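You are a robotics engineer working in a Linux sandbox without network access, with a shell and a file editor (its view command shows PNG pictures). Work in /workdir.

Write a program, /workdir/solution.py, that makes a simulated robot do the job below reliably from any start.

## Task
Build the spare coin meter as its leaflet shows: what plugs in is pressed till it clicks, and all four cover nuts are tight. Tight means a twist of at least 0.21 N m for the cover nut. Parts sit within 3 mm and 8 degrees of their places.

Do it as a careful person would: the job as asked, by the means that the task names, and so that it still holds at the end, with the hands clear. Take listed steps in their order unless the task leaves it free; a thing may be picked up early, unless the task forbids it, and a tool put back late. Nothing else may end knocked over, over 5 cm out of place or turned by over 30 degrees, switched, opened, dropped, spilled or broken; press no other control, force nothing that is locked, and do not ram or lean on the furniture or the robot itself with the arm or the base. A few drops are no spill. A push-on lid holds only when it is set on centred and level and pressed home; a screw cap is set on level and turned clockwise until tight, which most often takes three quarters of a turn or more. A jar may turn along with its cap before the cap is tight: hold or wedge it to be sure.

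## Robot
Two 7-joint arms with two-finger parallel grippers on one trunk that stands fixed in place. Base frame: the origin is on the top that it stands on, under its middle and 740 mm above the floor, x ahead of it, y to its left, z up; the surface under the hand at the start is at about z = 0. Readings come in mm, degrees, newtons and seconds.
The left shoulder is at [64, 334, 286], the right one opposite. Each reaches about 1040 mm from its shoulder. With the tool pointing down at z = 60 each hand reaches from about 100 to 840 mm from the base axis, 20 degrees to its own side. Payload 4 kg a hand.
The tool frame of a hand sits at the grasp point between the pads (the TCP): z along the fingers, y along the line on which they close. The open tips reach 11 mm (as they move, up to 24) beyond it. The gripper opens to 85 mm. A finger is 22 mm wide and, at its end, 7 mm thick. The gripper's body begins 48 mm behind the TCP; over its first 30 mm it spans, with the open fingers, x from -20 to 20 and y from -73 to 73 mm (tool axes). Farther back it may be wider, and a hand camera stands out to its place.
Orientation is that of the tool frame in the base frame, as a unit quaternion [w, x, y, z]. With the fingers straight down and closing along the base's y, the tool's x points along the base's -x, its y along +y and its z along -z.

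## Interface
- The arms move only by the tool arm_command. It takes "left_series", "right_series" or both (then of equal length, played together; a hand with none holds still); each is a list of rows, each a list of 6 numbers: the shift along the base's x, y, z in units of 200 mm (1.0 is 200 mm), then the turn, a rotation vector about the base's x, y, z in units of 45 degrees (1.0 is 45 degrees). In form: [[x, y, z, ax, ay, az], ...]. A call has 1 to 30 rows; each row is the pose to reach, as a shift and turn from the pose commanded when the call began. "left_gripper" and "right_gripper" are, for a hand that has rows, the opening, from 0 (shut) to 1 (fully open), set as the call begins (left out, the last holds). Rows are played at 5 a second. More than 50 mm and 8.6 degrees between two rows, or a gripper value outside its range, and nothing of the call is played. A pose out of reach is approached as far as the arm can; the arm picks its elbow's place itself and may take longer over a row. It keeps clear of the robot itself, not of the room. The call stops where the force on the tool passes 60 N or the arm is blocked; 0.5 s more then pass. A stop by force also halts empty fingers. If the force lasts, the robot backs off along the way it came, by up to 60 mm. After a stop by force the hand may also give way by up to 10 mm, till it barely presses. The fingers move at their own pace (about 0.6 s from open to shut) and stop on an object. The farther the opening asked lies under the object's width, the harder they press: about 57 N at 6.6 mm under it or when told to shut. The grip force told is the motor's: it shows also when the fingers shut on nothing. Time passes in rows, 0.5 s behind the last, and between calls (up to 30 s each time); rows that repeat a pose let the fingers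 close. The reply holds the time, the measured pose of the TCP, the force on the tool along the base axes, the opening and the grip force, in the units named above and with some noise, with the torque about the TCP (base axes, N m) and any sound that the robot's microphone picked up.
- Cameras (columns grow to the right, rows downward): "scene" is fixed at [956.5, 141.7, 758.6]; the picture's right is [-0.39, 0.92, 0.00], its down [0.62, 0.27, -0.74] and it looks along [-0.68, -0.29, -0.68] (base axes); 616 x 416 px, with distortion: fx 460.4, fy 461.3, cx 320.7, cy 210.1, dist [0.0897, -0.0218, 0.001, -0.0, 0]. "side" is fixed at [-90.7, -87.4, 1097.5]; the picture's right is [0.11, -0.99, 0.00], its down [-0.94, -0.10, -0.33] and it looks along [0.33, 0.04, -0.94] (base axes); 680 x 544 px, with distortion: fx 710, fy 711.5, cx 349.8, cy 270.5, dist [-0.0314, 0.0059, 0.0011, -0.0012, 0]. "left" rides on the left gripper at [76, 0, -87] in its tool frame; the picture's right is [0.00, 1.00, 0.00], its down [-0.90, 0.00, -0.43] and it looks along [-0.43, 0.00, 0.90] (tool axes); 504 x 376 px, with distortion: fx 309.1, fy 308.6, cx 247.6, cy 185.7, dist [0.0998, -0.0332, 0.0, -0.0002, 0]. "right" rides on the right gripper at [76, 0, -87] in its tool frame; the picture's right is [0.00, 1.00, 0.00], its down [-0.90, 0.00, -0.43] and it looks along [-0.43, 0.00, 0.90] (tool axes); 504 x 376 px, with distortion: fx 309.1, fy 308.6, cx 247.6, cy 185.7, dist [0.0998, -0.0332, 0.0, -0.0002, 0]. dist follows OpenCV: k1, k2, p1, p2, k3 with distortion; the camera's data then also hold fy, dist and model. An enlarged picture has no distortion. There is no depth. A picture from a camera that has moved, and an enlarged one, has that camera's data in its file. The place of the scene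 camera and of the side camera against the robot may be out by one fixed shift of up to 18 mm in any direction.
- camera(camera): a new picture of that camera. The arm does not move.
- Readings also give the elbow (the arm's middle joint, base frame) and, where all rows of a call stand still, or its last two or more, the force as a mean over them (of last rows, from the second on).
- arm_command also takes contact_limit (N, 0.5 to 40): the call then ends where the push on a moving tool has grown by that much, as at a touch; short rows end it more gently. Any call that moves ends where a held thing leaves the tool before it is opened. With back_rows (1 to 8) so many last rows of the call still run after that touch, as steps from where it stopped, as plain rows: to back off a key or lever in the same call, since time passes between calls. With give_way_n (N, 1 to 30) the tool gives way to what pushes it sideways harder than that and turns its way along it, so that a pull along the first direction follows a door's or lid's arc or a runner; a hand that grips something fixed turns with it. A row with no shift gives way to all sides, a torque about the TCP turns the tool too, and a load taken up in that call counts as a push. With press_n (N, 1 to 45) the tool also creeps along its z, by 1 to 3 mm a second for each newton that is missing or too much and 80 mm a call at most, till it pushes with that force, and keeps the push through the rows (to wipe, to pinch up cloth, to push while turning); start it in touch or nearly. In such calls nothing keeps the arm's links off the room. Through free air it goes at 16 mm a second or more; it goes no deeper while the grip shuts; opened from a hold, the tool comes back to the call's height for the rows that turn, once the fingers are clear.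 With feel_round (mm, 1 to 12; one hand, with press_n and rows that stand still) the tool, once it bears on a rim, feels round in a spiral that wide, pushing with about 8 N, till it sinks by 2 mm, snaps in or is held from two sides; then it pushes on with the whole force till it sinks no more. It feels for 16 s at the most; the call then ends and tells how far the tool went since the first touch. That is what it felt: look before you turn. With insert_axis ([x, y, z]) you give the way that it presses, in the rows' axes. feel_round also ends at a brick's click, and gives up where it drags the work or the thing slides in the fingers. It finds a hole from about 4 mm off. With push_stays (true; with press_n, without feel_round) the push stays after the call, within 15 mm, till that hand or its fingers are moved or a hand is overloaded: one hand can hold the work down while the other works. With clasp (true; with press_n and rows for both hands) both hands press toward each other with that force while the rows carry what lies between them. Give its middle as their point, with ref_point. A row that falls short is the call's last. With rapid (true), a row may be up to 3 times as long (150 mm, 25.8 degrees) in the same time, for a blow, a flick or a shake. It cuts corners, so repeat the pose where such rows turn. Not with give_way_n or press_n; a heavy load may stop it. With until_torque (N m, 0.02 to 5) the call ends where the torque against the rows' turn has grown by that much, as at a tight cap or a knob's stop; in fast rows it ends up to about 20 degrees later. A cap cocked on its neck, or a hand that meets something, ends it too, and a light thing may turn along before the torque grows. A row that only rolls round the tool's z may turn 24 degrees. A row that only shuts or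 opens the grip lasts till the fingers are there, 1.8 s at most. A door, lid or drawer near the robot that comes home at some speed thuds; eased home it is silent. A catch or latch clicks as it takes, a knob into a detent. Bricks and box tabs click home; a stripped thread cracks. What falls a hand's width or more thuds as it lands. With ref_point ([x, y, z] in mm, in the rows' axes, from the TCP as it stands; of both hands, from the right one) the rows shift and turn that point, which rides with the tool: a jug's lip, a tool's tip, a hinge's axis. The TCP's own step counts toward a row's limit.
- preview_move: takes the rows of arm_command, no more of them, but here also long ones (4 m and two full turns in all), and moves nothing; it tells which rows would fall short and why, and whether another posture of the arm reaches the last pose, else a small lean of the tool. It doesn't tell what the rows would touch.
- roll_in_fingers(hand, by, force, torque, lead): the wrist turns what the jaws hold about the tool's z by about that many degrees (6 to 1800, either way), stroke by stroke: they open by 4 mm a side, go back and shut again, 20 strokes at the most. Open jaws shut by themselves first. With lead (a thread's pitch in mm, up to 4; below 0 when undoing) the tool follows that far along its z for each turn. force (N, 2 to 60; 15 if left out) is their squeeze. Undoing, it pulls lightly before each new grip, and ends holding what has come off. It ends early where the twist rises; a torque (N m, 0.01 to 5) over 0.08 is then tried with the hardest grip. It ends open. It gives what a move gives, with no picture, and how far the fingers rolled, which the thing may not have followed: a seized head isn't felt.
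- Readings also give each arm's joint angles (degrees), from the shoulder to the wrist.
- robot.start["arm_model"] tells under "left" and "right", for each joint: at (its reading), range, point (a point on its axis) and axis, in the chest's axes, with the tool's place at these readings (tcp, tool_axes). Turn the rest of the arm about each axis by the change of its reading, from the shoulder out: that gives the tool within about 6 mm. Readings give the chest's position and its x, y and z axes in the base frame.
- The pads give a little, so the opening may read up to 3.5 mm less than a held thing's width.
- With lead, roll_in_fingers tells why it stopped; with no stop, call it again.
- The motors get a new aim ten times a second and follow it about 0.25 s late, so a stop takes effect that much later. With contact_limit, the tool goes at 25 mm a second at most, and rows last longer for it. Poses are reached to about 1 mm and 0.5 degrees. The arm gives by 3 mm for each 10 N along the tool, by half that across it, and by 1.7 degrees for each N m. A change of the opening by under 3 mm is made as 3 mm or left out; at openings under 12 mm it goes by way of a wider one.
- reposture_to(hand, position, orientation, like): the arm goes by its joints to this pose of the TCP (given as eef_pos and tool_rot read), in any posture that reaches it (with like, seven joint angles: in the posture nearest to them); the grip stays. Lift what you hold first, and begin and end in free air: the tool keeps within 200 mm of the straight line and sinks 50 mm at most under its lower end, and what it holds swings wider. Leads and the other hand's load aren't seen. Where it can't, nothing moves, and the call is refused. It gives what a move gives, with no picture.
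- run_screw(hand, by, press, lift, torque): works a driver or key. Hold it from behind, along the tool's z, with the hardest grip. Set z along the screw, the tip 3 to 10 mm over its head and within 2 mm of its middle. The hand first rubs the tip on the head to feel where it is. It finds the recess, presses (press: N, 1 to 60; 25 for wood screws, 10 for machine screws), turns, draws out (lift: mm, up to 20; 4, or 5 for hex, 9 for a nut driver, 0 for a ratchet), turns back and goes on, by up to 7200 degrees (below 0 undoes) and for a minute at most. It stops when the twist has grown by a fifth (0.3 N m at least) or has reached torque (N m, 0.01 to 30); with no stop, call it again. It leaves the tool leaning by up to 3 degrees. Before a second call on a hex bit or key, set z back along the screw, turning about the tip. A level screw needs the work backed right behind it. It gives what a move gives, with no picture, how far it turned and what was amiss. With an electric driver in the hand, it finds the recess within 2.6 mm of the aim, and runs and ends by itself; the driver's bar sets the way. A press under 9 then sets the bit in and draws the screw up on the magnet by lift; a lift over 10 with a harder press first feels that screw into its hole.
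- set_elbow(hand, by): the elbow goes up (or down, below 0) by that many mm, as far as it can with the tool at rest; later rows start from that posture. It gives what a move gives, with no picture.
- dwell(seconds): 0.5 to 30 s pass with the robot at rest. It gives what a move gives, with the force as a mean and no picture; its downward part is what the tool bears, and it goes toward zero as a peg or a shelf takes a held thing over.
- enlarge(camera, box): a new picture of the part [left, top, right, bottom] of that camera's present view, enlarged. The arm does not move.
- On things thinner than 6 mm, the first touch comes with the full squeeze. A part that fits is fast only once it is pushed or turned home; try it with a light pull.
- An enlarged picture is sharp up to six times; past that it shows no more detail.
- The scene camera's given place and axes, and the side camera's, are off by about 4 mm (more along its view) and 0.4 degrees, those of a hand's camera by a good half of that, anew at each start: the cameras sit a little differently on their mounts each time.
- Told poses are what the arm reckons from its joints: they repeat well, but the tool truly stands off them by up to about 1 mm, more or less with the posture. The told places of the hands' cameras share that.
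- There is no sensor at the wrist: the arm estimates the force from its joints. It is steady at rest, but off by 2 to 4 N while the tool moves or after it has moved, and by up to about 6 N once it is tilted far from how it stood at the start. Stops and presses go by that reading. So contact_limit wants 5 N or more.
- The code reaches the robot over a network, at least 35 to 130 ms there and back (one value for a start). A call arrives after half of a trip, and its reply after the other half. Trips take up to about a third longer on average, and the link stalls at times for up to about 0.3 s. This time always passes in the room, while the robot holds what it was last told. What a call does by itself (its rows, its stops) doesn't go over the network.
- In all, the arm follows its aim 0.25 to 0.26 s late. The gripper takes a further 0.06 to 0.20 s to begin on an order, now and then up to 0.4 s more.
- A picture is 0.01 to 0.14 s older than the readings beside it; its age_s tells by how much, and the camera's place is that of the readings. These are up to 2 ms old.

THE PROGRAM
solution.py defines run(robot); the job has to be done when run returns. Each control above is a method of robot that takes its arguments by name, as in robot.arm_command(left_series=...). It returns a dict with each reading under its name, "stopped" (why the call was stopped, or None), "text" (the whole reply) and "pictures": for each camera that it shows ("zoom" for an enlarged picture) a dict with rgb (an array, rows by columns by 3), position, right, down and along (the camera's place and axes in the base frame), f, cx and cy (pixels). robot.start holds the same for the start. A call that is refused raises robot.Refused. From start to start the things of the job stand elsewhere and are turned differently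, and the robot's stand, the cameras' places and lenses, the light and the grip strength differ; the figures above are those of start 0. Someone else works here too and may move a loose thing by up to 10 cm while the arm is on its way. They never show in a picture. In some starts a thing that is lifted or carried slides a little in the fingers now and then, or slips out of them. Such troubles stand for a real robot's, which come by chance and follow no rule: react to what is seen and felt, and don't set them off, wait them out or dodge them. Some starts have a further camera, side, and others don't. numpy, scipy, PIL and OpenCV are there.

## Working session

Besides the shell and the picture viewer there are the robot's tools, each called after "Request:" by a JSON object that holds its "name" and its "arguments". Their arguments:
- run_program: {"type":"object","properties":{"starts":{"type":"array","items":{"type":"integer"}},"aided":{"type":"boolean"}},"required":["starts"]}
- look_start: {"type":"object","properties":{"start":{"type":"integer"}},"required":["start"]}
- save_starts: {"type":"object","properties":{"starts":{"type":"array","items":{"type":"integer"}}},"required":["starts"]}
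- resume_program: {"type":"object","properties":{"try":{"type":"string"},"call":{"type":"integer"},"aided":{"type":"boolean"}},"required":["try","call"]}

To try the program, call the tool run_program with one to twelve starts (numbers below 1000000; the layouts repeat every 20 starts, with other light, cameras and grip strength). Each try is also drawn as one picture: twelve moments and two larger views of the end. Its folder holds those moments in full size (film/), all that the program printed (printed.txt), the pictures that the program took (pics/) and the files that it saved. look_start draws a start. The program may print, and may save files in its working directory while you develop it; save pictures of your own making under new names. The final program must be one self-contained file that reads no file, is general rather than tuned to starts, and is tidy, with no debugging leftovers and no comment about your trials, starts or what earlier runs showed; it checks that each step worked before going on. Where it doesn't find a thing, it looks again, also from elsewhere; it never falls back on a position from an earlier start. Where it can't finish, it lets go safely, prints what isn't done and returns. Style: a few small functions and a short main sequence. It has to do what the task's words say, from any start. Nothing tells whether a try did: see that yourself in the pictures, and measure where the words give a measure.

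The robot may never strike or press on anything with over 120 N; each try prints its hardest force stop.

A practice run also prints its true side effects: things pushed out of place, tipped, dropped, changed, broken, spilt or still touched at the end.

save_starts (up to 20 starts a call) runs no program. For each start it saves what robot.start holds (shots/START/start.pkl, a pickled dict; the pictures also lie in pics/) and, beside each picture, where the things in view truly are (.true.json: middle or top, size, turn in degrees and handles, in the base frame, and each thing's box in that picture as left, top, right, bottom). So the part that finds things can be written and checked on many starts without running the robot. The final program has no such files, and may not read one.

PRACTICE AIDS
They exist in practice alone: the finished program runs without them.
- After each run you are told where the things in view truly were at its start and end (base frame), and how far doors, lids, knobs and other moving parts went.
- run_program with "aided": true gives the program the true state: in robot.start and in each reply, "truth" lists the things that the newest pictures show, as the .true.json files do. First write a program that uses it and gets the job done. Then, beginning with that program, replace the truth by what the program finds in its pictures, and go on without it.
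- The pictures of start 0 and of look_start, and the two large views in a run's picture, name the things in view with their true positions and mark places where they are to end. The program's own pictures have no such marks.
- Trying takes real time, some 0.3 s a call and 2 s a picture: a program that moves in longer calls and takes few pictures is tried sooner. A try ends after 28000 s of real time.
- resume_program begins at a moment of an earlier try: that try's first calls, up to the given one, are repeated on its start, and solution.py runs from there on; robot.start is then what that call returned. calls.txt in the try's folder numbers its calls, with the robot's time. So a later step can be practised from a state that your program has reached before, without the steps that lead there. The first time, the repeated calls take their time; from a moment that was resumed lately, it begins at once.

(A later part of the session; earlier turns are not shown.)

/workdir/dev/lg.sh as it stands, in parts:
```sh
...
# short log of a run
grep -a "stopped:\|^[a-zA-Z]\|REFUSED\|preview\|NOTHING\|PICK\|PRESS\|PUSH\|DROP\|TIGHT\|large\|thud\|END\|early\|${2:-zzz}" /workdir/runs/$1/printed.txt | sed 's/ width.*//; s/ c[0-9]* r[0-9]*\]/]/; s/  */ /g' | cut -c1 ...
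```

Request:
{"name": "run_program", "arguments": {"starts": [117,4,12,7], "aided": true}}

```text
start 117: the program ran to its end; ended at 756 s after 610 calls; force stops 0; side effects: none; picture: runs/036_start117/film.png
truly, at the start (base frame, mm): spare meter case middle [302.0, -54.0, 34.0], turned -99.0 degrees; circuit board middle [461.0, -278.0, 43.0], turned -90.0 degrees; coin chute middle [514.0, -390.0, 28.0], turned 54.0 degrees; token box middle [362.0, -258.0, 29.0], turned -90.0 degrees; meter cover middle [403.0, 210.0, 32.0], turned -90.0 degrees; relay middle [243.0, -204.0, 21.0], turned 72.0 degrees; timer module middle [435.0, -398.0, 20.0], turned 131.0 degrees; display module middle [229.0, -436.0, 20.0], turned 100.0 degrees; meter fuse middle [365.0, -420.0, 23.0], turned -90.0 degrees; coin sensor middle [480.0, -154.0, 8.0], turned -60.0 degrees; cover nut middle [68.0, 251.0, 7.0], turned 174.0 degrees; cover nut middle [125.0, 179.0, 7.0], turned -22.0 degrees; cover nut middle [221.0, 170.0, 16.0], turned 90.0 degrees; cover nut middle [265.0, 178.0, 16.0], turned 80.0 degrees; start button cap middle [170.0, -272.0, 8.0], turned -98.0 degrees; coin mouthpiece middle [291.0, -446.0, 18.0], turned 88.0 degrees
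truly, at the end (base frame, mm): spare meter case middle [302.0, -54.0, 34.0], turned -99.0 degrees; circuit board middle [353.0, -63.0, 40.0], turned -99.0 degrees; coin chute middle [514.0, -390.0, 28.0], turned 53.0 degrees; token box middle [362.0, -258.0, 29.0], turned -90.0 degrees; meter cover middle [303.0, -55.0, 61.0], turned -99.0 degrees; relay middle [243.0, -204.0, 21.0], turned 74.0 degrees; timer module middle [435.0, -398.0, 20.0], turned 131.0 degrees; display module middle [229.0, -436.0, 20.0], turned 100.0 degrees; meter fuse middle [365.0, -420.0, 23.0], turned -90.0 degrees; coin sensor middle [480.0, -154.0, 8.0], turned -60.0 degrees; cover nut middle [68.0, 251.0, 7.0], turned 174.0 degrees; cover nut middle [125.0, 179.0, 7.0], turned -22.0 degrees; cover nut middle [221.0, 170.0, 16.0], turned 90.0 degrees; cover nut middle [265.0, 178.0, 16.0], turned 80.0 degrees; start button cap middle [170.0, -272.0, 8.0], turned -98.0 degrees; coin mouthpiece middle [291.0, -446.0, 18.0], turned 87.0 degrees
] w 0.0 35.8 []
cover: the cover slipped out of the fingers
[   594 c484 r822] ===== cover 1
[   646 c546 r931] large cover [302.6 -54.   60.5] err [ 0.6  1.  -0.5] tilt 0/0 yaw -99.7/-99.0 #34 share 0.69 n 1614 v4
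[   691 c558 r974] examine cover left [-0.9 -1.2 -0.8] [-0.4  0.1  0. ] err [-0.2 -0.2 -1.3] tilt 0/0 yaw -99.6/-99.0 #35 share 0.77 n 1440 v3
[   703 c570 r990] examine case left [ 1.  -0.2 -0. ] [ 0.   0.  -0.1] err [ 0.3 -0.6 -1.4] tilt 0/0 yaw -99.6/-99.0 #36 share 0.47 n 730 v3
[   709 c574 r996] sight [0. 0. 0.] [-0. -0. -0.] #37 share 0.26 n 52 v1
[   712 c578 r999] sight [ 0.  -0.3 -0.2] [-0.  0. -0.] #38 share 0.38 n 123 v2
[   712 c578 r999] PICK cover left [305.7 -55.8  80.1] direct True lean 0 cost 3.2 width 13 opening 28 strain 0.5
[   715 c582 r1002] confirm cover [0.5 0.2 0.1] [ 0.  -0.2 -0.1] #39 share 0.71 n 243 v1
[   719 c584 r1007]     arm_ l  [306.2 -56.   80.2] F [-0.9, 2.2, 2.5] w 14.1 44.9 []
[   723 c590 r1016] hold [-0.  -0.  -0.2] [ 0. -0.  0.] [0.48, 0.48] err [-0.4 -0.1 -1. ] tilt 0/0 yaw -99.7/-100.0 #40 share 0.48 n 179 v1
[   727 c594 r1021]     settled [0.  0.1 0.1] [-0.2 -0.1 -0.1] [-92.5, -44.4, -126.5, 100.2, -42.0, 57.4, 81.7]
[   730 c595 r1027]     arm_ l {'press_n': 15} [305.7 -57.1  97.1] F [-1.2, 1.7, 9.4] w 14.1 44.8 []
[   730 c596 r1027] hold [ 0.  -0.  -0.2] [ 0. -0.  0.] [0.46, 0.48] err [-0.1 -0.1 -0.9] tilt 0/0 yaw -99.6/-100.0 #41 share 0.46 n 179 v1
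[   730 c596 r1027] PRESS cover feel 0 proud 17.2 [-0.5 -1.3 17.2] [-0.1  0.  -0. ] 
[   731 c598 r1030] hold [ 0.  -0.  -0.1] [ 0. -0.  0.] [0.47, 0.47] err [-0.2 -0.5 -0.9] tilt 0/0 yaw -99.7/-100.0 #42 share 0.47 n 179 v1
[   734 c602 r1034]     settled [ 0.2  0.2 -0. ] [-0.3 -0.3  0.1] [-92.2, -44.5, -126.2, 100.4, -42.3, 57.3, 81.9]
[   746 c603 r1068]     arm_ l {'press_n': 15, 'feel_round': 3} [306.4 -55.9  79.7] F [-2.3, 1.2, -1.4] w 14.1 44.8 ['the left tool went since the first touch: [0.5, 0.0, -0.6]', 'stopped in row 12 (left hand): it sank and bears again, or is held from two sides; the commanded pose is now the measured one']
[   746 c604 r1069] hold [ 0.  -0.  -0.8] [0. 0. 0.] [0.37, 0.48] err [-0.5  0.1 -0.4] tilt 0/0 yaw -99.4/-99.0 #43 share 0.48 n 177 v1
[   746 c604 r1069] PRESS cover feel 3 proud 0.7 [ 0.1 -0.1  0.7] [0.1 0.4 0.1] 
[   749 c606 r1073] LET GO opening 28 lean 0 ('cover', array([302.5, -54.9,  59.8]))
[   749 c607 r1074] confirm cover [ 0.6 -0.7  0.1] [-0.  -0.1  0.1] #44 share 0.76 n 234 v1
[   756 c610 r1080] END

start 4: the program ran to its end; ended at 1512 s after 1126 calls; force stops 0; side effects: none; picture: runs/036_start4/film.png
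truly, at the start (base frame, mm): spare meter case middle [324.0, -66.0, 34.0], turned 87.0 degrees; circuit board middle [461.0, -278.0, 43.0], turned -90.0 degrees; coin chute middle [435.0, -415.0, 28.0], turned 93.0 degrees; token box middle [362.0, -258.0, 29.0], turned -90.0 degrees; meter cover middle [403.0, 210.0, 32.0], turned -90.0 degrees; relay middle [297.0, -225.0, 24.0], turned -90.0 degrees; timer module middle [297.0, -295.0, 24.0], turned -90.0 degrees; display module middle [285.0, -351.0, 20.0], turned 83.0 degrees; meter fuse middle [479.0, -159.0, 9.0], turned 38.0 degrees; coin sensor middle [486.0, -383.0, 17.0], turned 38.0 degrees; cover nut middle [197.0, 303.0, 9.0], turned 140.0 degrees; cover nut middle [114.0, 187.0, 7.0], turned -126.0 degrees; cover nut middle [212.0, 168.0, 16.0], turned -27.0 degrees; cover nut middle [390.0, 75.0, 7.0], turned 23.0 degrees; start button cap middle [169.0, -234.0, 8.0], turned -58.0 degrees; coin mouthpiece middle [231.0, -321.0, 18.0], turned -54.0 degrees
truly, at the end (base frame, mm): spare meter case middle [324.0, -66.0, 34.0], turned 87.0 degrees; circuit board middle [272.0, -63.0, 40.0], turned 87.0 degrees; coin chute middle [435.0, -415.0, 28.0], turned 93.0 degrees; token box middle [362.0, -258.0, 29.0], turned -90.0 degrees; meter cover middle [388.0, 67.0, 62.0], turned 167.0 degrees; relay middle [297.0, -225.0, 24.0], turned -90.0 degrees; timer module middle [297.0, -295.0, 24.0], turned -90.0 degrees; display module middle [285.0, -351.0, 20.0], turned 83.0 degrees; meter fuse middle [479.0, -159.0, 9.0], turned 38.0 degrees; coin sensor middle [486.0, -383.0, 17.0], turned 38.0 degrees; cover nut middle [197.0, 303.0, 9.0], turned 140.0 degrees; cover nut middle [114.0, 187.0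, 7.0], turned -126.0 degrees; cover nut middle [212.0, 168.0, 16.0], turned -27.0 degrees; cover nut middle [390.0, 75.0, 7.0], turned 23.0 degrees; start button cap middle [169.0, -234.0, 8.0], turned -58.0 degrees; coin mouthpiece middle [231.0, -321.0, 18.0], turned -54.0 degrees
.  0.] err [ -55.9 -131.5  -20.4] tilt 1/19 yaw 87.8/167.0 #36 share 0.20 n 900 v3
cover: the cover is not where it was
[   918 c682 r1245] ===== cover 1
[   976 c744 r1313] large case [324.9 -65.   33.3] err [ 0.9  1.  -0.7] tilt 0/0 yaw 87.8/87.0 #37 share 0.31 n 9049 v4
[   976 c744 r1340] large cover [320.1 -64.9  19.5] err [ -67.9 -131.9  -42.5] tilt 5/19 yaw 87.6/167.0 #38 share 0.36 n 690 v4
[  1022 c756 r1387] examine cover left [0. 0. 0.] [ 0.  0. -0.] err [ -67.9 -131.9  -42.5] tilt 5/19 yaw 87.6/167.0 #39 share 0.30 n 664 v3
cover: the cover is not where it was
[  1022 c756 r1387] ===== cover 1
[  1078 c818 r1472] large cover [320.  -63.7  21.7] err [ -68.  -130.7  -40.3] tilt 4/19 yaw 87.4/167.0 #40 share 0.35 n 755 v4
[  1118 c830 r1514] examine cover left [0. 0. 0.] [-0.  0. -0.] err [ -68.  -130.7  -40.3] tilt 4/19 yaw 87.4/167.0 #41 share 0.21 n 538 v3
cover: the cover is not where it was
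[  1118 c830 r1514] ===== cover 1
[  1173 c892 r1596] large cover [332.  -64.9  40.3] err [ -56.  -131.9  -21.7] tilt 2/19 yaw 88.1/167.0 #42 share 0.24 n 1294 v4
[  1214 c904 r1635] examine cover left [0. 0. 0.] [0. 0. 0.] err [ -56.  -131.9  -21.7] tilt 2/19 yaw 88.1/167.0 #43 share 0.26 n 879 v3
cover: the cover is not where it was
[  1214 c904 r1635] ===== cover 1
[  1269 c966 r1708] large cover [332.  -65.2  41.2] err [ -56.  -132.2  -20.8] tilt 1/19 yaw 87.7/167.0 #44 share 0.26 n 1310 v4
[  1314 c981 r1754] examine cover right [0. 0. 0.] [-0.  0. -0.] err [ -56.  -132.2  -20.8] tilt 1/19 yaw 87.7/167.0 #45 share 0.19 n 1171 v3
cover: the cover is not where it was
[  1314 c981 r1754] ===== cover 1
[  1368 c1040 r1828] large cover [329.8 -63.8  44.5] err [ -58.2 -130.8  -17.5] tilt 10/19 yaw 86.2/167.0 #46 share 0.23 n 1309 v4
[  1408 c1052 r1870] examine cover left [0. 0. 0.] [-0.  0. -0.] err [ -58.2 -130.8  -17.5] tilt 10/19 yaw 86.2/167.0 #47 share 0.16 n 1076 v3
cover: the cover is not where it was
[  1408 c1052 r1870] ===== cover 1
[  1467 c1114 r1938] large case [324.9 -65.   33.3] err [ 0.9  1.  -0.7] tilt 0/0 yaw 87.7/87.0 #48 share 0.32 n 9057 v4
[  1467 c1114 r1960] large cover [320.3 -63.6  21.5] err [ -67.7 -130.6  -40.5] tilt 4/19 yaw 87.4/167.0 #49 share 0.35 n 769 v4
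[  1512 c1126 r2002] examine cover left [0. 0. 0.] [ 0. -0.  0.] err [ -67.7 -130.6  -40.5] tilt 4/19 yaw 87.4/167.0 #50 share 0.17 n 741 v3
cover: the cover is not where it was
[  1512 c1126 r2002] ===== cover 1
[  1512 c1126 r2002] stopped early
[  1512 c1126 r2002] END

start 12: the program ran to its end; ended at 737 s after 608 calls; force stops 0; side effects: none; picture: runs/036_start12/film.png
truly, at the start (base frame, mm): spare meter case middle [332.0, 0.0, 34.0], turned -179.0 degrees; circuit board middle [411.0, -228.0, 43.0], turned -90.0 degrees; coin chute middle [411.0, -362.0, 28.0], turned -90.0 degrees; token box middle [312.0, -208.0, 29.0], turned -90.0 degrees; meter cover middle [353.0, 260.0, 32.0], turned -90.0 degrees; relay middle [359.0, -359.0, 21.0], turned -33.0 degrees; timer module middle [216.0, -148.0, 20.0], turned -165.0 degrees; display module middle [274.0, -320.0, 20.0], turned -96.0 degrees; meter fuse middle [248.0, -121.0, 9.0], turned 104.0 degrees; coin sensor middle [450.0, -363.0, 17.0], turned -61.0 degrees; cover nut middle [-11.0, 281.0, 7.0], turned -56.0 degrees; cover nut middle [61.0, 251.0, 7.0], turned 26.0 degrees; cover nut middle [193.0, 230.0, 16.0], turned -90.0 degrees; cover nut middle [198.0, 133.0, 13.0], turned -111.0 degrees; start button cap middle [190.0, -210.0, 17.0], turned -90.0 degrees; coin mouthpiece middle [190.0, -300.0, 18.0], turned -90.0 degrees
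truly, at the end (base frame, mm): spare meter case middle [332.0, 0.0, 34.0], turned -179.0 degrees; circuit board middle [332.0, -52.0, 40.0], turned -179.0 degrees; coin chute middle [411.0, -362.0, 28.0], turned -90.0 degrees; token box middle [312.0, -208.0, 29.0], turned -90.0 degrees; meter cover middle [332.0, 0.0, 61.0], turned -179.0 degrees; relay middle [359.0, -359.0, 21.0], turned -35.0 degrees; timer module middle [216.0, -148.0, 20.0], turned -165.0 degrees; display module middle [274.0, -320.0, 20.0], turned -96.0 degrees; meter fuse middle [248.0, -121.0, 9.0], turned 104.0 degrees; coin sensor middle [450.0, -363.0, 17.0], turned -61.0 degrees; cover nut middle [-11.0, 281.0, 7.0], turned -56.0 degrees; cover nut middle [61.0, 251.0, 7.0], turned 26.0 degrees; cover nut middle [193.0, 230.0, 16.0], turned -90.0 degrees; cover nut middle [198.0, 133.0, 13.0], turned -114.0 degrees; start button cap middle [190.0, -210.0, 17.0], turned -90.0 degrees; coin mouthpiece middle [190.0, -300.0, 18.0], turned -90.0 degrees
eft [-0.2 -0.1  0.3] [0.  0.  0.1] err [-0.1 -0.4 -0.5] tilt 0/0 yaw -179.3/-179.0 #30 share 0.60 n 3510 v3
[   579 c473 r814] sight [-0.  -0.1 -0.5] [ 0. -0. -0.] #31 share 0.63 n 766 v1
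[   581 c477 r818] sight [-0.2 -0.1 -0.3] [-0.  0.  0.] #32 share 0.68 n 1622 v2
[   581 c477 r818] PICK cover left [359.2  60.1  93.7] direct True lean 8 cost 3.8 width 13 opening 28 strain 0.6
[   584 c481 r822] confirm cover [0.2 0.4 0. ] [-0. -0. -0.] #33 share 0.84 n 317 v1
[   588 c483 r826]     arm_ l  [358.7  60.1  94.5] F [-0.2, -2.2, 1.8] w 14.1 50.6 []
[   590 c486 r830] INJECTED DROP cover [339.9  16.2 125.2]
[   594 c488 r835]     arm_ l  [339.2  12.2 145.9] F [-2.2, -2.3, 1.5] w 0.0 40.6 []
cover: the cover slipped out of the fingers
[   595 c489 r837] ===== cover 1
[   645 c551 r944] large cover [339.   16.2  76.7] err [ 0.  -0.8 -0.3] tilt 1/1 yaw -173.9/-174.0 #34 share 0.85 n 1806 v4
[   689 c563 r985] examine cover left [-0.1  0.2  0.4] [-0.1 -0.1  0. ] err [-0.1 -0.5  0. ] tilt 1/1 yaw -173.9/-174.0 #35 share 0.85 n 1615 v3
[   701 c575 r1000] examine case left [0.5 0.3 0. ] [0. 0. 0.] err [ 0.2 -0.2 -1.2] tilt 0/0 yaw -179.3/-179.0 #36 share 0.46 n 915 v3
[   707 c579 r1005] sight [-0.2 -0.2 -0. ] [0. 0. 0.] #37 share 0.57 n 83 v1
[   709 c583 r1008] sight [0.2 0.1 0.1] [-0.  0.  0.] #38 share 0.67 n 152 v2
[   709 c583 r1008] PICK cover left [339.4  12.3  97.5] direct True lean 1 cost 3.2 width 13 opening 28 strain 0.5
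[   712 c587 r1011] confirm cover [0.3 0.5 0.1] [-0.1  0.  -0. ] #39 share 0.79 n 318 v1
[   715 c589 r1015]     arm_ l  [339.6  12.9  97.1] F [-0.5, -1.8, 2.5] w 14.1 50.8 []
[   720 c595 r1026] hold [ 0.  -0.  -0.1] [-0.   0.1 -0. ] [0.52, 0.52] err [-0.2 -0.4 -0.2] tilt 0/0 yaw -179.0/-179.0 #40 share 0.52 n 214 v1
[   724 c599 r1030]     settled [0.1 0.9 0.3] [-0.3  0.3  0.3] [42.5, 32.2, -11.1, 106.1, 8.0, 42.4, -58.8]
[   726 c600 r1037]     arm_ l {'press_n': 15} [332.8  -4.3  80.5] F [-3.4, -0.8, 12.5] w 14.1 50.8 []
[   728 c601 r1041]     arm_ l {'press_n': 5} [332.7  -3.9  80.5] F [-0.1, -1.8, 0.1] w 14.1 51.0 []
[   728 c602 r1041] hold [ 0.  0. -0.] [-0. -0.  0.] [0.51, 0.4] err [ 0.9  0.3 -0.4] tilt 1/0 yaw -179.0/-179.0 #41 share 0.51 n 214 v1
[   728 c602 r1041] PRESS cover feel 0 proud 0.2 [0.7 0.8 0.2] [ 0.7 -0.4  0.3] 
[   731 c604 r1045] LET GO opening 28 lean 1 ('cover', array([332.9,   0.4,  60.6]))
[   731 c605 r1046] confirm cover [-0.2 -0.2  0.1] [-0.1  0.   0.3] #42 share 0.75 n 300 v1
[   737 c608 r1051] END

start 7: the program ran to its end; ended at 866 s after 691 calls; force stops 0; side effects: none; picture: runs/036_start7/film.png
truly, at the start (base frame, mm): spare meter case middle [256.0, -42.0, 34.0], turned -85.0 degrees; circuit board middle [452.0, -203.0, 38.0], turned 89.0 degrees; coin chute middle [291.0, -208.0, 28.0], turned 179.0 degrees; token box middle [362.0, -258.0, 29.0], turned -90.0 degrees; meter cover middle [403.0, 210.0, 32.0], turned -90.0 degrees; relay middle [178.0, -221.0, 15.0], turned 170.0 degrees; timer module middle [297.0, -295.0, 24.0], turned -90.0 degrees; display module middle [238.0, -326.0, 20.0], turned 128.0 degrees; meter fuse middle [517.0, -393.0, 18.0], turned 39.0 degrees;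 coin sensor middle [337.0, -394.0, 17.0], turned 148.0 degrees; cover nut middle [82.0, 172.0, 7.0], turned -77.0 degrees; cover nut middle [149.0, 209.0, 7.0], turned 179.0 degrees; cover nut middle [243.0, 180.0, 16.0], turned -90.0 degrees; cover nut middle [218.0, 110.0, 16.0], turned 85.0 degrees; start button cap middle [169.0, -298.0, 8.0], turned 121.0 degrees; coin mouthpiece middle [196.0, -411.0, 13.0], turned -168.0 degrees
truly, at the end (base frame, mm): spare meter case middle [255.0, -42.0, 34.0], turned -85.0 degrees; circuit board middle [307.0, -37.0, 40.0], turned -85.0 degrees; coin chute middle [291.0, -208.0, 28.0], turned 179.0 degrees; token box middle [362.0, -258.0, 29.0], turned -90.0 degrees; meter cover middle [256.0, -42.0, 61.0], turned -85.0 degrees; relay middle [178.0, -221.0, 15.0], turned 170.0 degrees; timer module middle [297.0, -295.0, 24.0], turned -90.0 degrees; display module middle [238.0, -326.0, 20.0], turned 128.0 degrees; meter fuse middle [517.0, -393.0, 18.0], turned 36.0 degrees; coin sensor middle [337.0, -394.0, 17.0], turned 148.0 degrees; cover nut middle [82.0, 172.0, 7.0], turned -77.0 degrees; cover nut middle [149.0, 209.0, 7.0], turned 179.0 degrees; cover nut middle [243.0, 180.0, 16.0], turned -90.0 degrees; cover nut middle [218.0, 110.0, 16.0], turned 85.0 degrees; start button cap middle [169.0, -298.0, 8.0], turned 121.0 degrees; coin mouthpiece middle [196.0, -411.0, 13.0], turned -168.0 degrees
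rr [ 0.5  0.2 -2.4] tilt 7/7 yaw -86.2/-86.0 #32 share 0.57 n 1612 v3
[   696 c553 r936] examine case left [-0.1  0.   0.1] [ 0. -0.  0.] err [-0.3  0.  -2. ] tilt 0/0 yaw -84.7/-85.0 #33 share 0.47 n 2765 v3
[   704 c557 r943] sight [ 0.5 -0.1  0.2] [-0. -0. -0.] #34 share 0.55 n 327 v1
[   706 c561 r947] sight [-0.2  0.3 -0.3] [-0. -0. -0.] #35 share 0.52 n 1050 v2
[   706 c561 r947] PICK cover left [313.   12.3  92.4] direct True lean 7 cost 3.4 width 13 opening 28 strain 0.4
[   710 c565 r950] confirm cover [0.2 0.6 0.1] [ 0.  -0.4 -0.1] #36 share 0.52 n 268 v1
[   713 c567 r954]     arm_ l  [312.5  13.5  92.4] F [0.6, 0.5, 0.8] w 14.0 42.2 []
[   716 c570 r958] INJECTED DROP cover [256.4 -42.5 111.7]
[   720 c572 r961]     arm_ l  [259.7 -40.7 132.5] F [-0.3, 0.5, 0.9] w 0.0 34.5 []
cover: the cover slipped out of the fingers
[   720 c573 r963] ===== cover 1
[   770 c635 r1051] large cover [255.2 -41.   60.8] err [ 0.2  1.  -0.2] tilt 1/0 yaw -84.5/-84.0 #37 share 0.61 n 1586 v4
[   815 c647 r1098] examine cover left [ 0.2 -1.6 -1.3] [-0.6 -0.1  0. ] err [ 0.3 -0.5 -1.6] tilt 0/0 yaw -84.4/-84.0 #38 share 0.69 n 1489 v3
[   827 c659 r1115] examine case left [ 0.8  0.2 -0. ] [ 0. -0.  0.] err [ 1.8  0.5 -2. ] tilt 0/0 yaw -84.6/-85.0 #39 share 0.39 n 758 v3
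[   834 c663 r1123] sight [0.1 0.1 0.2] [ 0. -0.  0.] #40 share 0.30 n 52 v1
[   837 c667 r1127] sight [-0.2 -0.   0.2] [ 0. -0.  0.] #41 share 0.34 n 144 v2
[   837 c667 r1127] PICK cover left [259.3 -42.1  79.9] direct True lean 0 cost 3.0 width 13 opening 28 strain 0.4
[   840 c671 r1131] confirm cover [-0.2  0.2  0. ] [ 0.1 -0.1 -0.1] #42 share 0.64 n 256 v1
[   844 c673 r1137]     arm_ l  [258.7 -41.5  79.4] F [2.2, 0.3, -0.5] w 14.0 42.2 []
[   849 c679 r1146] hold [ 0.  -0.1 -0.2] [0. 0. 0.] [0.64, 0.64] err [ 0.2 -0.4 -1.3] tilt 0/0 yaw -84.9/-85.0 #43 share 0.64 n 182 v1
[   852 c683 r1152]     settled [-0.6 -0.4  0.2] [ 0.2 -0.1 -0.3] [51.7, 31.9, -14.1, 107.7, 11.3, 41.9, 12.7]
[   855 c684 r1159]     arm_ l {'press_n': 15} [260.5 -41.5  79.5] F [-0.2, 1.4, 10.8] w 14.0 42.1 []
[   855 c685 r1160] hold [ 0.  -0.1 -0.2] [0. 0. 0.] [0.64, 0.59] err [ 0.7 -0.3 -1.1] tilt 0/0 yaw -84.6/-85.0 #44 share 0.64 n 182 v1
[   855 c685 r1160] PRESS cover feel 0 proud 0.1 [ 0.1 -0.9  0.1] [-0.  -0.2  0.1] 
[   859 c687 r1166] LET GO opening 28 lean 0 ('cover', array([256.7, -42.3,  59.7]))
[   859 c688 r1167] confirm cover [0.2 0.  0. ] [ 0.  -0.  -0.1] #45 share 0.74 n 239 v1
[   866 c691 r1174] END
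```

```bash
cd /workdir; for s in 117 4 12 7; do echo == $s; grep -a "DROP\|large\|PRESS\|^[a-z]\|PICK\|examine [bc]o" runs/036_start$s/printed.txt | sed 's/ width.*//; s/ c[0-9]* r[0-9]*\]/]/; s/  */ /g' | cut -c1-150 | head -34; done
```

```text
== 117
[ 0] DROP plan [['board', 1, 0.79], ['board', 2, 0.86], ['cover', 1, 0.89], ['cover', 1, 0.72]]
[ 69] large case [302.9 -53.3 33.3] err [ 0.9 0.7 -0.7] tilt 0/0 yaw -99.4/-99.0 #3 share 0.62 n 5030 v4
[ 69] large board [ 462.1 -278.3 41.2] err [ 1.1 -0.3 -1.8] tilt 0/0 yaw -90.1/-90.0 #4 share 0.55 n 3988 v4
[ 69] large cover [404. 209.8 31.3] err [ 1. -0.2 -0.7] tilt 0/0 yaw -90.1/-90.0 #5 share 0.70 n 1726 v4
[ 99] examine board right [-0.6 0. 0.9] [-0. 0.1 -0. ] err [ 0.6 -0.3 -0.9] tilt 0/0 yaw -90.2/-90.0 #6 share 0.60 n 3818 v3
[ 112] PICK board right [ 447.6 -278.2 48.5] direct True lean 0 cost 3.2
[ 127] INJECTED DROP board [328.1 -75.4 126.5]
board: the board slipped out of the fingers
[ 179] large board [331.6 -73. 44.3] err [1.6 1. 0.3] tilt 9/9 yaw -98.3/-98.0 #9 share 0.55 n 4766 v4
[ 228] examine board right [-0.3 -0.6 -0.9] [-0.1 -0.2 0. ] err [ 1.2 0.5 -0.6] tilt 9/9 yaw -98.3/-98.0 #10 share 0.58 n 3664 v3
[ 240] PICK board right [318.4 -71. 51.6] direct True lean 9 cost 3.7
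[ 256] INJECTED DROP board [353.8 -62.3 115.6]
board: the board slipped out of the fingers
[ 308] large board [353.8 -61.9 40.3] err [0.8 0.1 0.3] tilt 0/0 yaw -99.2/-99.0 #14 share 0.53 n 4741 v4
[ 357] examine board right [-0.1 -0.6 -1.5] [-0.3 -0.2 -0.1] err [ 0.6 -0.3 -1.1] tilt 0/0 yaw -99.2/-99.0 #15 share 0.54 n 3758 v3
[ 369] PICK board right [339.8 -60.1 45.2] direct True lean 0 cost 3.3
[ 398] PRESS board feel 0 proud 1.2 [-0.1 0.1 1.2] [-0.7 0.2 -0. ] 
[ 420] examine cover left [-0.7 -0.6 -0.2] [-0.2 0.2 -0.1] err [ 0.3 -0.7 -1. ] tilt 0/0 yaw -90.2/-90.0 #23 share 0.76 n 1592 v3
[ 444] PICK cover left [407.3 209.3 51.5] direct True lean 0 cost 3.2
[ 458] INJECTED DROP cover [326.8 -23.6 102.6]
cover: the cover slipped out of the fingers
[ 514] large cover [326.8 -21.9 70.8] err [ 0.8 0.1 -0.2] tilt 5/5 yaw -98.5/-98.0 #28 share 0.74 n 1826 v4
[ 556] examine cover left [-0.6 -1.2 -0.6] [-0.2 0.1 -0. ] err [ 0.2 -1.1 -0.8] tilt 5/5 yaw -98.5/-98.0 #29 share 0.75 n 1600 v3
[ 580] PICK cover left [328.3 -23.4 90.9] direct True lean 5 cost 3.5
[ 589] INJECTED DROP cover [301.5 -55.2 108.7]
cover: the cover slipped out of the fingers
[ 646] large cover [302.6 -54. 60.5] err [ 0.6 1. -0.5] tilt 0/0 yaw -99.7/-99.0 #34 share 0.69 n 1614 v4
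[ 691] examine cover left [-0.9 -1.2 -0.8] [-0.4 0.1 0. ] err [-0.2 -0.2 -1.3] tilt 0/0 yaw -99.6/-99.0 #35 share 0.77 n 1440 v3
[ 712] PICK cover left [305.7 -55.8 80.1] direct True lean 0 cost 3.2
[ 730] PRESS cover feel 0 proud 17.2 [-0.5 -1.3 17.2] [-0.1 0. -0. ] 
[ 746] PRESS cover feel 3 proud 0.7 [ 0.1 -0.1 0.7] [0.1 0.4 0.1] 
== 4
[ 0] DROP plan [['board', 1, 0.94], ['board', 1, 1.06], ['cover', 1, 0.57], ['cover', 1, 0.86]]
[ 73] large case [325.1 -64. 33.3] err [ 1.1 2. -0.7] tilt 0/0 yaw 87.1/87.0 #3 share 0.51 n 5268 v4
[ 73] large board [ 462. -276.3 40.2] err [ 1. 1.7 -2.8] tilt 2/0 yaw -90.0/-90.0 #4 share 0.49 n 4039 v4
[ 73] large cover [403.8 210.5 31. ] err [ 0.8 0.5 -1. ] tilt 0/0 yaw -89.8/-90.0 #5 share 0.76 n 1765 v4
[ 104] examine board right [-1.5 -1.3 0.3] [-0.3 1.6 -0.1] err [ 0.2 0.5 -2.5] tilt 0/0 yaw -90.1/-90.0 #6 share 0.59 n 3790 v3
[ 118] PICK board right [ 447.2 -277.5 46.9] direct True lean 0 cost 3.9
[ 137] INJECTED DROP board [337.5 -70.1 125.8]
board: the board slipped out of the fingers
[ 198] large board [344.7 -69.7 50.7] err [1.7 1.3 2.7] tilt 6/6 yaw 79.4/79.0 #9 share 0.43 n 4742 v4
[ 247] examine board right [-1.9 -1. -4.9] [-0.1 0.2 -0.1] err [-0.1 0.3 -2.3] tilt 6/6 yaw 79.4/79.0 #10 share 0.46 n 3747 v3
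[ 260] PICK board right [357.3 -73.4 50.7] direct True lean 6 cost 3.3
[ 274] INJECTED DROP board [211.1 -59.8 126.8]
board: the board slipped out of the fingers
[ 331] large board [153.5 -47.6 28.7] err [1.5 1.4 2.7] tilt 1/0 yaw 86.9/87.0 #13 share 0.40 n 4364 v4
[ 377] examine board left [-1.6 -0.8 -3.1] [0.5 1. 0.1] err [ 0.4 0.4 -0.4] tilt 0/0 yaw 87.1/87.0 #14 share 0.60 n 3803 v3
[ 390] PICK board left [166.3 -49.3 32. ] direct True lean 0 cost 3.6
board: the board does not lie as it should
[ 410] examine board left [-40.8 -62.1 -0.4] [0.1 0. 1.5] err [ 0.6 -0.8 -0.8] tilt 0/0 yaw 88.6/88.0 #17 share 0.60 n 2818 v3
[ 423] PICK board left [ 125.6 -111.1 31.7] direct True lean 0 cost 5.2
[ 454] PRESS board feel 0 proud 0.2 [-0. 0.3 0.2] [-0.1 0.2 0. ] 
[ 474] examine cover left [-0.1 0. 0.7] [ 0.1 -0.3 0.1] err [ 0.7 0.5 -0.3] tilt 0/0 yaw -89.8/-90.0 #25 share 0.85 n 1584 v3
[ 485] PICK cover left [407.6 210.5 52.2] direct True lean 0 cost 3.5
[ 504] INJECTED DROP cover [386.9 59.3 100.6]
cover: the cover slipped out of the fingers
[ 567] large cover [320. -64.2 20.2] err [ -68. -131.2 -41.8] tilt 4/19 yaw 87.5/167.0 #29 share 0.34 n 733 v4
[ 613] examine cover left [0. 0. 0.] [ 0. -0. -0.] err [ -68. -131.2 -41.8] tilt 4/19 yaw 87.5/167.0 #30 share 0.20 n 648 v3
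cover: the cover is not where it was
[ 669] large cover [332. -64.9 40.7] err [ -56. -131.9 -21.3] tilt 1/19 yaw 87.8/167.0 #31 share 0.24 n 1325 v4
[ 714] examine cover left [0. 0. 0.] [ 0. 0. -0.] err [ -56. -131.9 -21.3] tilt 1/19 yaw 87.8/167.0 #32 share 0.24 n 929 v3
cover: the cover is not where it was
[ 771] large cover [319.9 -64.4 19.4] err [ -68.1 -131.4 -42.6] tilt 5/19 yaw 87.6/167.0 #33 share 0.34 n 707 v4
[ 816] examine cover left [0. 0. 0.] [-0. 0. 0.] err [ -68.1 -131.4 -42.6] tilt 5/19 yaw 87.6/167.0 #34 share 0.22 n 626 v3
cover: the cover is not where it was
[ 873] large cover [332.1 -64.5 41.6] err [ -55.9 -131.5 -20.4] tilt 1/19 yaw 87.8/167.0 #35 share 0.24 n 1320 v4
== 12
[ 0] DROP plan [['board', 1, 0.63], ['board', 2, 0.79], ['cover', 1, 0.73], ['cover', 1, 0.71]]
[ 66] large case [332.7 -0.4 33.2] err [ 0.7 -0.4 -0.8] tilt 0/0 yaw -179.4/-179.0 #3 share 0.55 n 5482 v4
[ 66] large board [ 412.2 -229.8 41.3] err [ 1.2 -1.8 -1.7] tilt 0/0 yaw -90.0/-90.0 #4 share 0.57 n 4644 v4
[ 66] large cover [353.3 260. 31.3] err [ 0.3 0. -0.7] tilt 0/0 yaw -90.0/-90.0 #5 share 0.90 n 1906 v4
[ 96] examine board right [1. 0.2 1.6] [ 0. -0.5 0.1] err [ 2. -1.5 -0.2] tilt 0/0 yaw -89.9/-90.0 #6 share 0.49 n 3822 v3
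[ 112] PICK board right [ 399. -229.5 49.2] direct True lean 0 cost 4.2
[ 125] INJECTED DROP board [390. -93.8 122.9]
board: the board slipped out of the fingers
[ 177] large board [324.2 -37.8 51.8] err [ 0.2 -0.8 0.8] tilt 25/26 yaw -167.4/-168.0 #9 share 0.56 n 4567 v4
[ 232] examine board right [ 0.3 -0.6 -1.2] [-1.9 0.1 -0.2] err [ 0.6 -0.6 -0.7] tilt 27/26 yaw -167.5/-168.0 #10 share 0.59 n 3589 v3
[ 244] PICK board right [321.2 -22.5 49.8] direct True lean 27 cost 3.8
[ 263] INJECTED DROP board [333.4 -73.4 152.1]
board: the board slipped out of the fingers
[ 315] large board [333.7 -59.9 52.4] err [ 0.7 0.1 -0.6] tilt 29/29 yaw -179.4/-179.0 #14 share 0.62 n 4571 v4
[ 362] examine board right [ 0.1 -0.2 -0.3] [-0.4 -0.1 0.1] err [ 0.8 0.1 -1.1] tilt 30/29 yaw -179.3/-179.0 #15 share 0.63 n 3605 v3
[ 374] PICK board right [333.6 -44.6 50.6] direct True lean 30 cost 3.9
[ 407] PRESS board feel 0 proud 0.4 [-0.1 -0.2 0.4] [-0.4 0.3 0.5] 
[ 428] examine cover left [-0.1 -0.1 0.4] [ 0. -0.3 -0. ] err [ 0.1 -0.1 -0.2] tilt 0/0 yaw -90.0/-90.0 #23 share 0.88 n 1604 v3
[ 449] PICK cover left [357.1 260. 52.2] direct True lean 0 cost 3.3
[ 463] INJECTED DROP cover [357.7 68.6 117. ]
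cover: the cover slipped out of the fingers
[ 518] large cover [357.7 66.4 73.1] err [ 0.7 -0.6 -0.9] tilt 8/8 yaw -157.9/-158.0 #28 share 0.83 n 1708 v4
[ 558] examine cover left [-0. 0.2 0.9] [-0.2 -0.3 -0. ] err [ 0.6 -0.4 -0.1] tilt 8/8 yaw -157.9/-158.0 #29 share 0.83 n 1519 v3
[ 581] PICK cover left [359.2 60.1 93.7] direct True lean 8 cost 3.8
[ 590] INJECTED DROP cover [339.9 16.2 125.2]
cover: the cover slipped out of the fingers
[ 645] large cover [339. 16.2 76.7] err [ 0. -0.8 -0.3] tilt 1/1 yaw -173.9/-174.0 #34 share 0.85 n 1806 v4
[ 689] examine cover left [-0.1 0.2 0.4] [-0.1 -0.1 0. ] err [-0.1 -0.5 0. ] tilt 1/1 yaw -173.9/-174.0 #35 share 0.85 n 1615 v3
[ 709] PICK cover left [339.4 12.3 97.5] direct True lean 1 cost 3.2
[ 728] PRESS cover feel 0 proud 0.2 [0.7 0.8 0.2] [ 0.7 -0.4 0.3] 
== 7
[ 0] DROP plan [['board', 1, 1.05], ['board', 1, 0.75], ['cover', 1, 0.79], ['cover', 1, 0.89]]
[ 67] large case [255.7 -39.7 33.4] err [-0.3 2.3 -0.6] tilt 0/0 yaw -84.4/-85.0 #3 share 0.42 n 4673 v4
[ 67] large board [ 452.6 -201.2 38.1] err [0.6 1.8 0.1] tilt 9/10 yaw 88.9/89.0 #4 share 0.52 n 4274 v4
[ 67] large cover [404.3 210.3 30.7] err [ 1.3 0.3 -1.3] tilt 0/0 yaw -90.1/-90.0 #5 share 0.67 n 1776 v4
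[ 97] examine board right [-0.8 -0.8 -0.4] [-0.3 0.4 0.1] err [-0.1 1.1 -0.3] tilt 9/10 yaw 89.0/89.0 #6 share 0.46 n 3727 v3
[ 112] PICK board right [ 465.9 -201.1 44.1] direct True lean 9 cost 4.9
board: the board slipped out of the fingers
[ 175] large board [ 453.6 -203.3 38.9] err [0.6 2.7 0.9] tilt 9/9 yaw 83.4/84.0 #9 share 0.49 n 4309 v4
[ 222] examine board right [-0.5 -0.8 -0.7] [-0.3 0.5 0.2] err [0.3 2. 0.2] tilt 9/9 yaw 83.6/84.0 #10 share 0.47 n 3730 v3
[ 237] PICK board right [ 467.2 -204.4 44.9] direct True lean 9 cost 4.9
[ 249] INJECTED DROP board [ 452.4 -205.3 108.7]
board: the board slipped out of the fingers
[ 300] large board [ 453.4 -204.3 39. ] err [0.4 1.7 1. ] tilt 9/9 yaw 83.1/83.0 #13 share 0.48 n 4273 v4
[ 346] examine board right [-1.1 -0.6 -0.7] [-0.3 0.5 0. ] err [-0.5 1.2 0.3] tilt 9/9 yaw 83.2/83.0 #14 share 0.51 n 3669 v3
[ 361] PICK board right [ 466.4 -205.4 44.9] direct True lean 9 cost 4.9
[ 377] INJECTED DROP board [396.9 -74.1 124.6]
board: the board slipped out of the fingers
[ 434] large board [433.1 -64.5 54.6] err [0.1 1.5 0.6] tilt 20/20 yaw -133.0/-133.0 #17 share 0.50 n 4561 v4
[ 482] examine board right [-1. -1. -1.] [ 0.4 0.2 -0.2] err [-0.9 0.3 -0.5] tilt 20/20 yaw -133.2/-133.0 #18 share 0.44 n 3783 v3
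[ 495] PICK board right [425. -55.5 62.7] direct True lean 20 cost 5.0
[ 524] PRESS board feel 0 proud -0.4 [-0.4 -0.9 -0.4] [ 0. 0.2 -0. ] 
[ 546] examine cover left [-0.9 0.1 -0.4] [0.1 0.2 0. ] err [ 0.4 0.4 -1.8] tilt 0/0 yaw -90.1/-90.0 #26 share 0.70 n 1594 v3
[ 570] PICK cover left [407.4 210.4 50.7] direct True lean 0 cost 3.1
[ 583] INJECTED DROP cover [312.1 12.2 103. ]
cover: the cover slipped out of the fingers
[ 639] large cover [311.5 12.5 73.9] err [ 0.5 0.5 -0.1] tilt 7/7 yaw -86.1/-86.0 #31 share 0.56 n 1824 v4
[ 683] examine cover left [-0. -0.1 -2.3] [ 0.8 0.1 -0.1] err [ 0.5 0.2 -2.4] tilt 7/7 yaw -86.2/-86.0 #32 share 0.57 n 1612 v3
[ 706] PICK cover left [313. 12.3 92.4] direct True lean 7 cost 3.4
[ 716] INJECTED DROP cover [256.4 -42.5 111.7]
cover: the cover slipped out of the fingers
[ 770] large cover [255.2 -41. 60.8] err [ 0.2 1. -0.2] tilt 1/0 yaw -84.5/-84.0 #37 share 0.61 n 1586 v4
[ 815] examine cover left [ 0.2 -1.6 -1.3] [-0.6 -0.1 0. ] err [ 0.3 -0.5 -1.6] tilt 0/0 yaw -84.4/-84.0 #38 share 0.69 n 1489 v3
[ 837] PICK cover left [259.3 -42.1 79.9] direct True lean 0 cost 3.0
[ 855] PRESS cover feel 0 proud 0.1 [ 0.1 -0.9 0.1] [-0. -0.2 0.1] 
```

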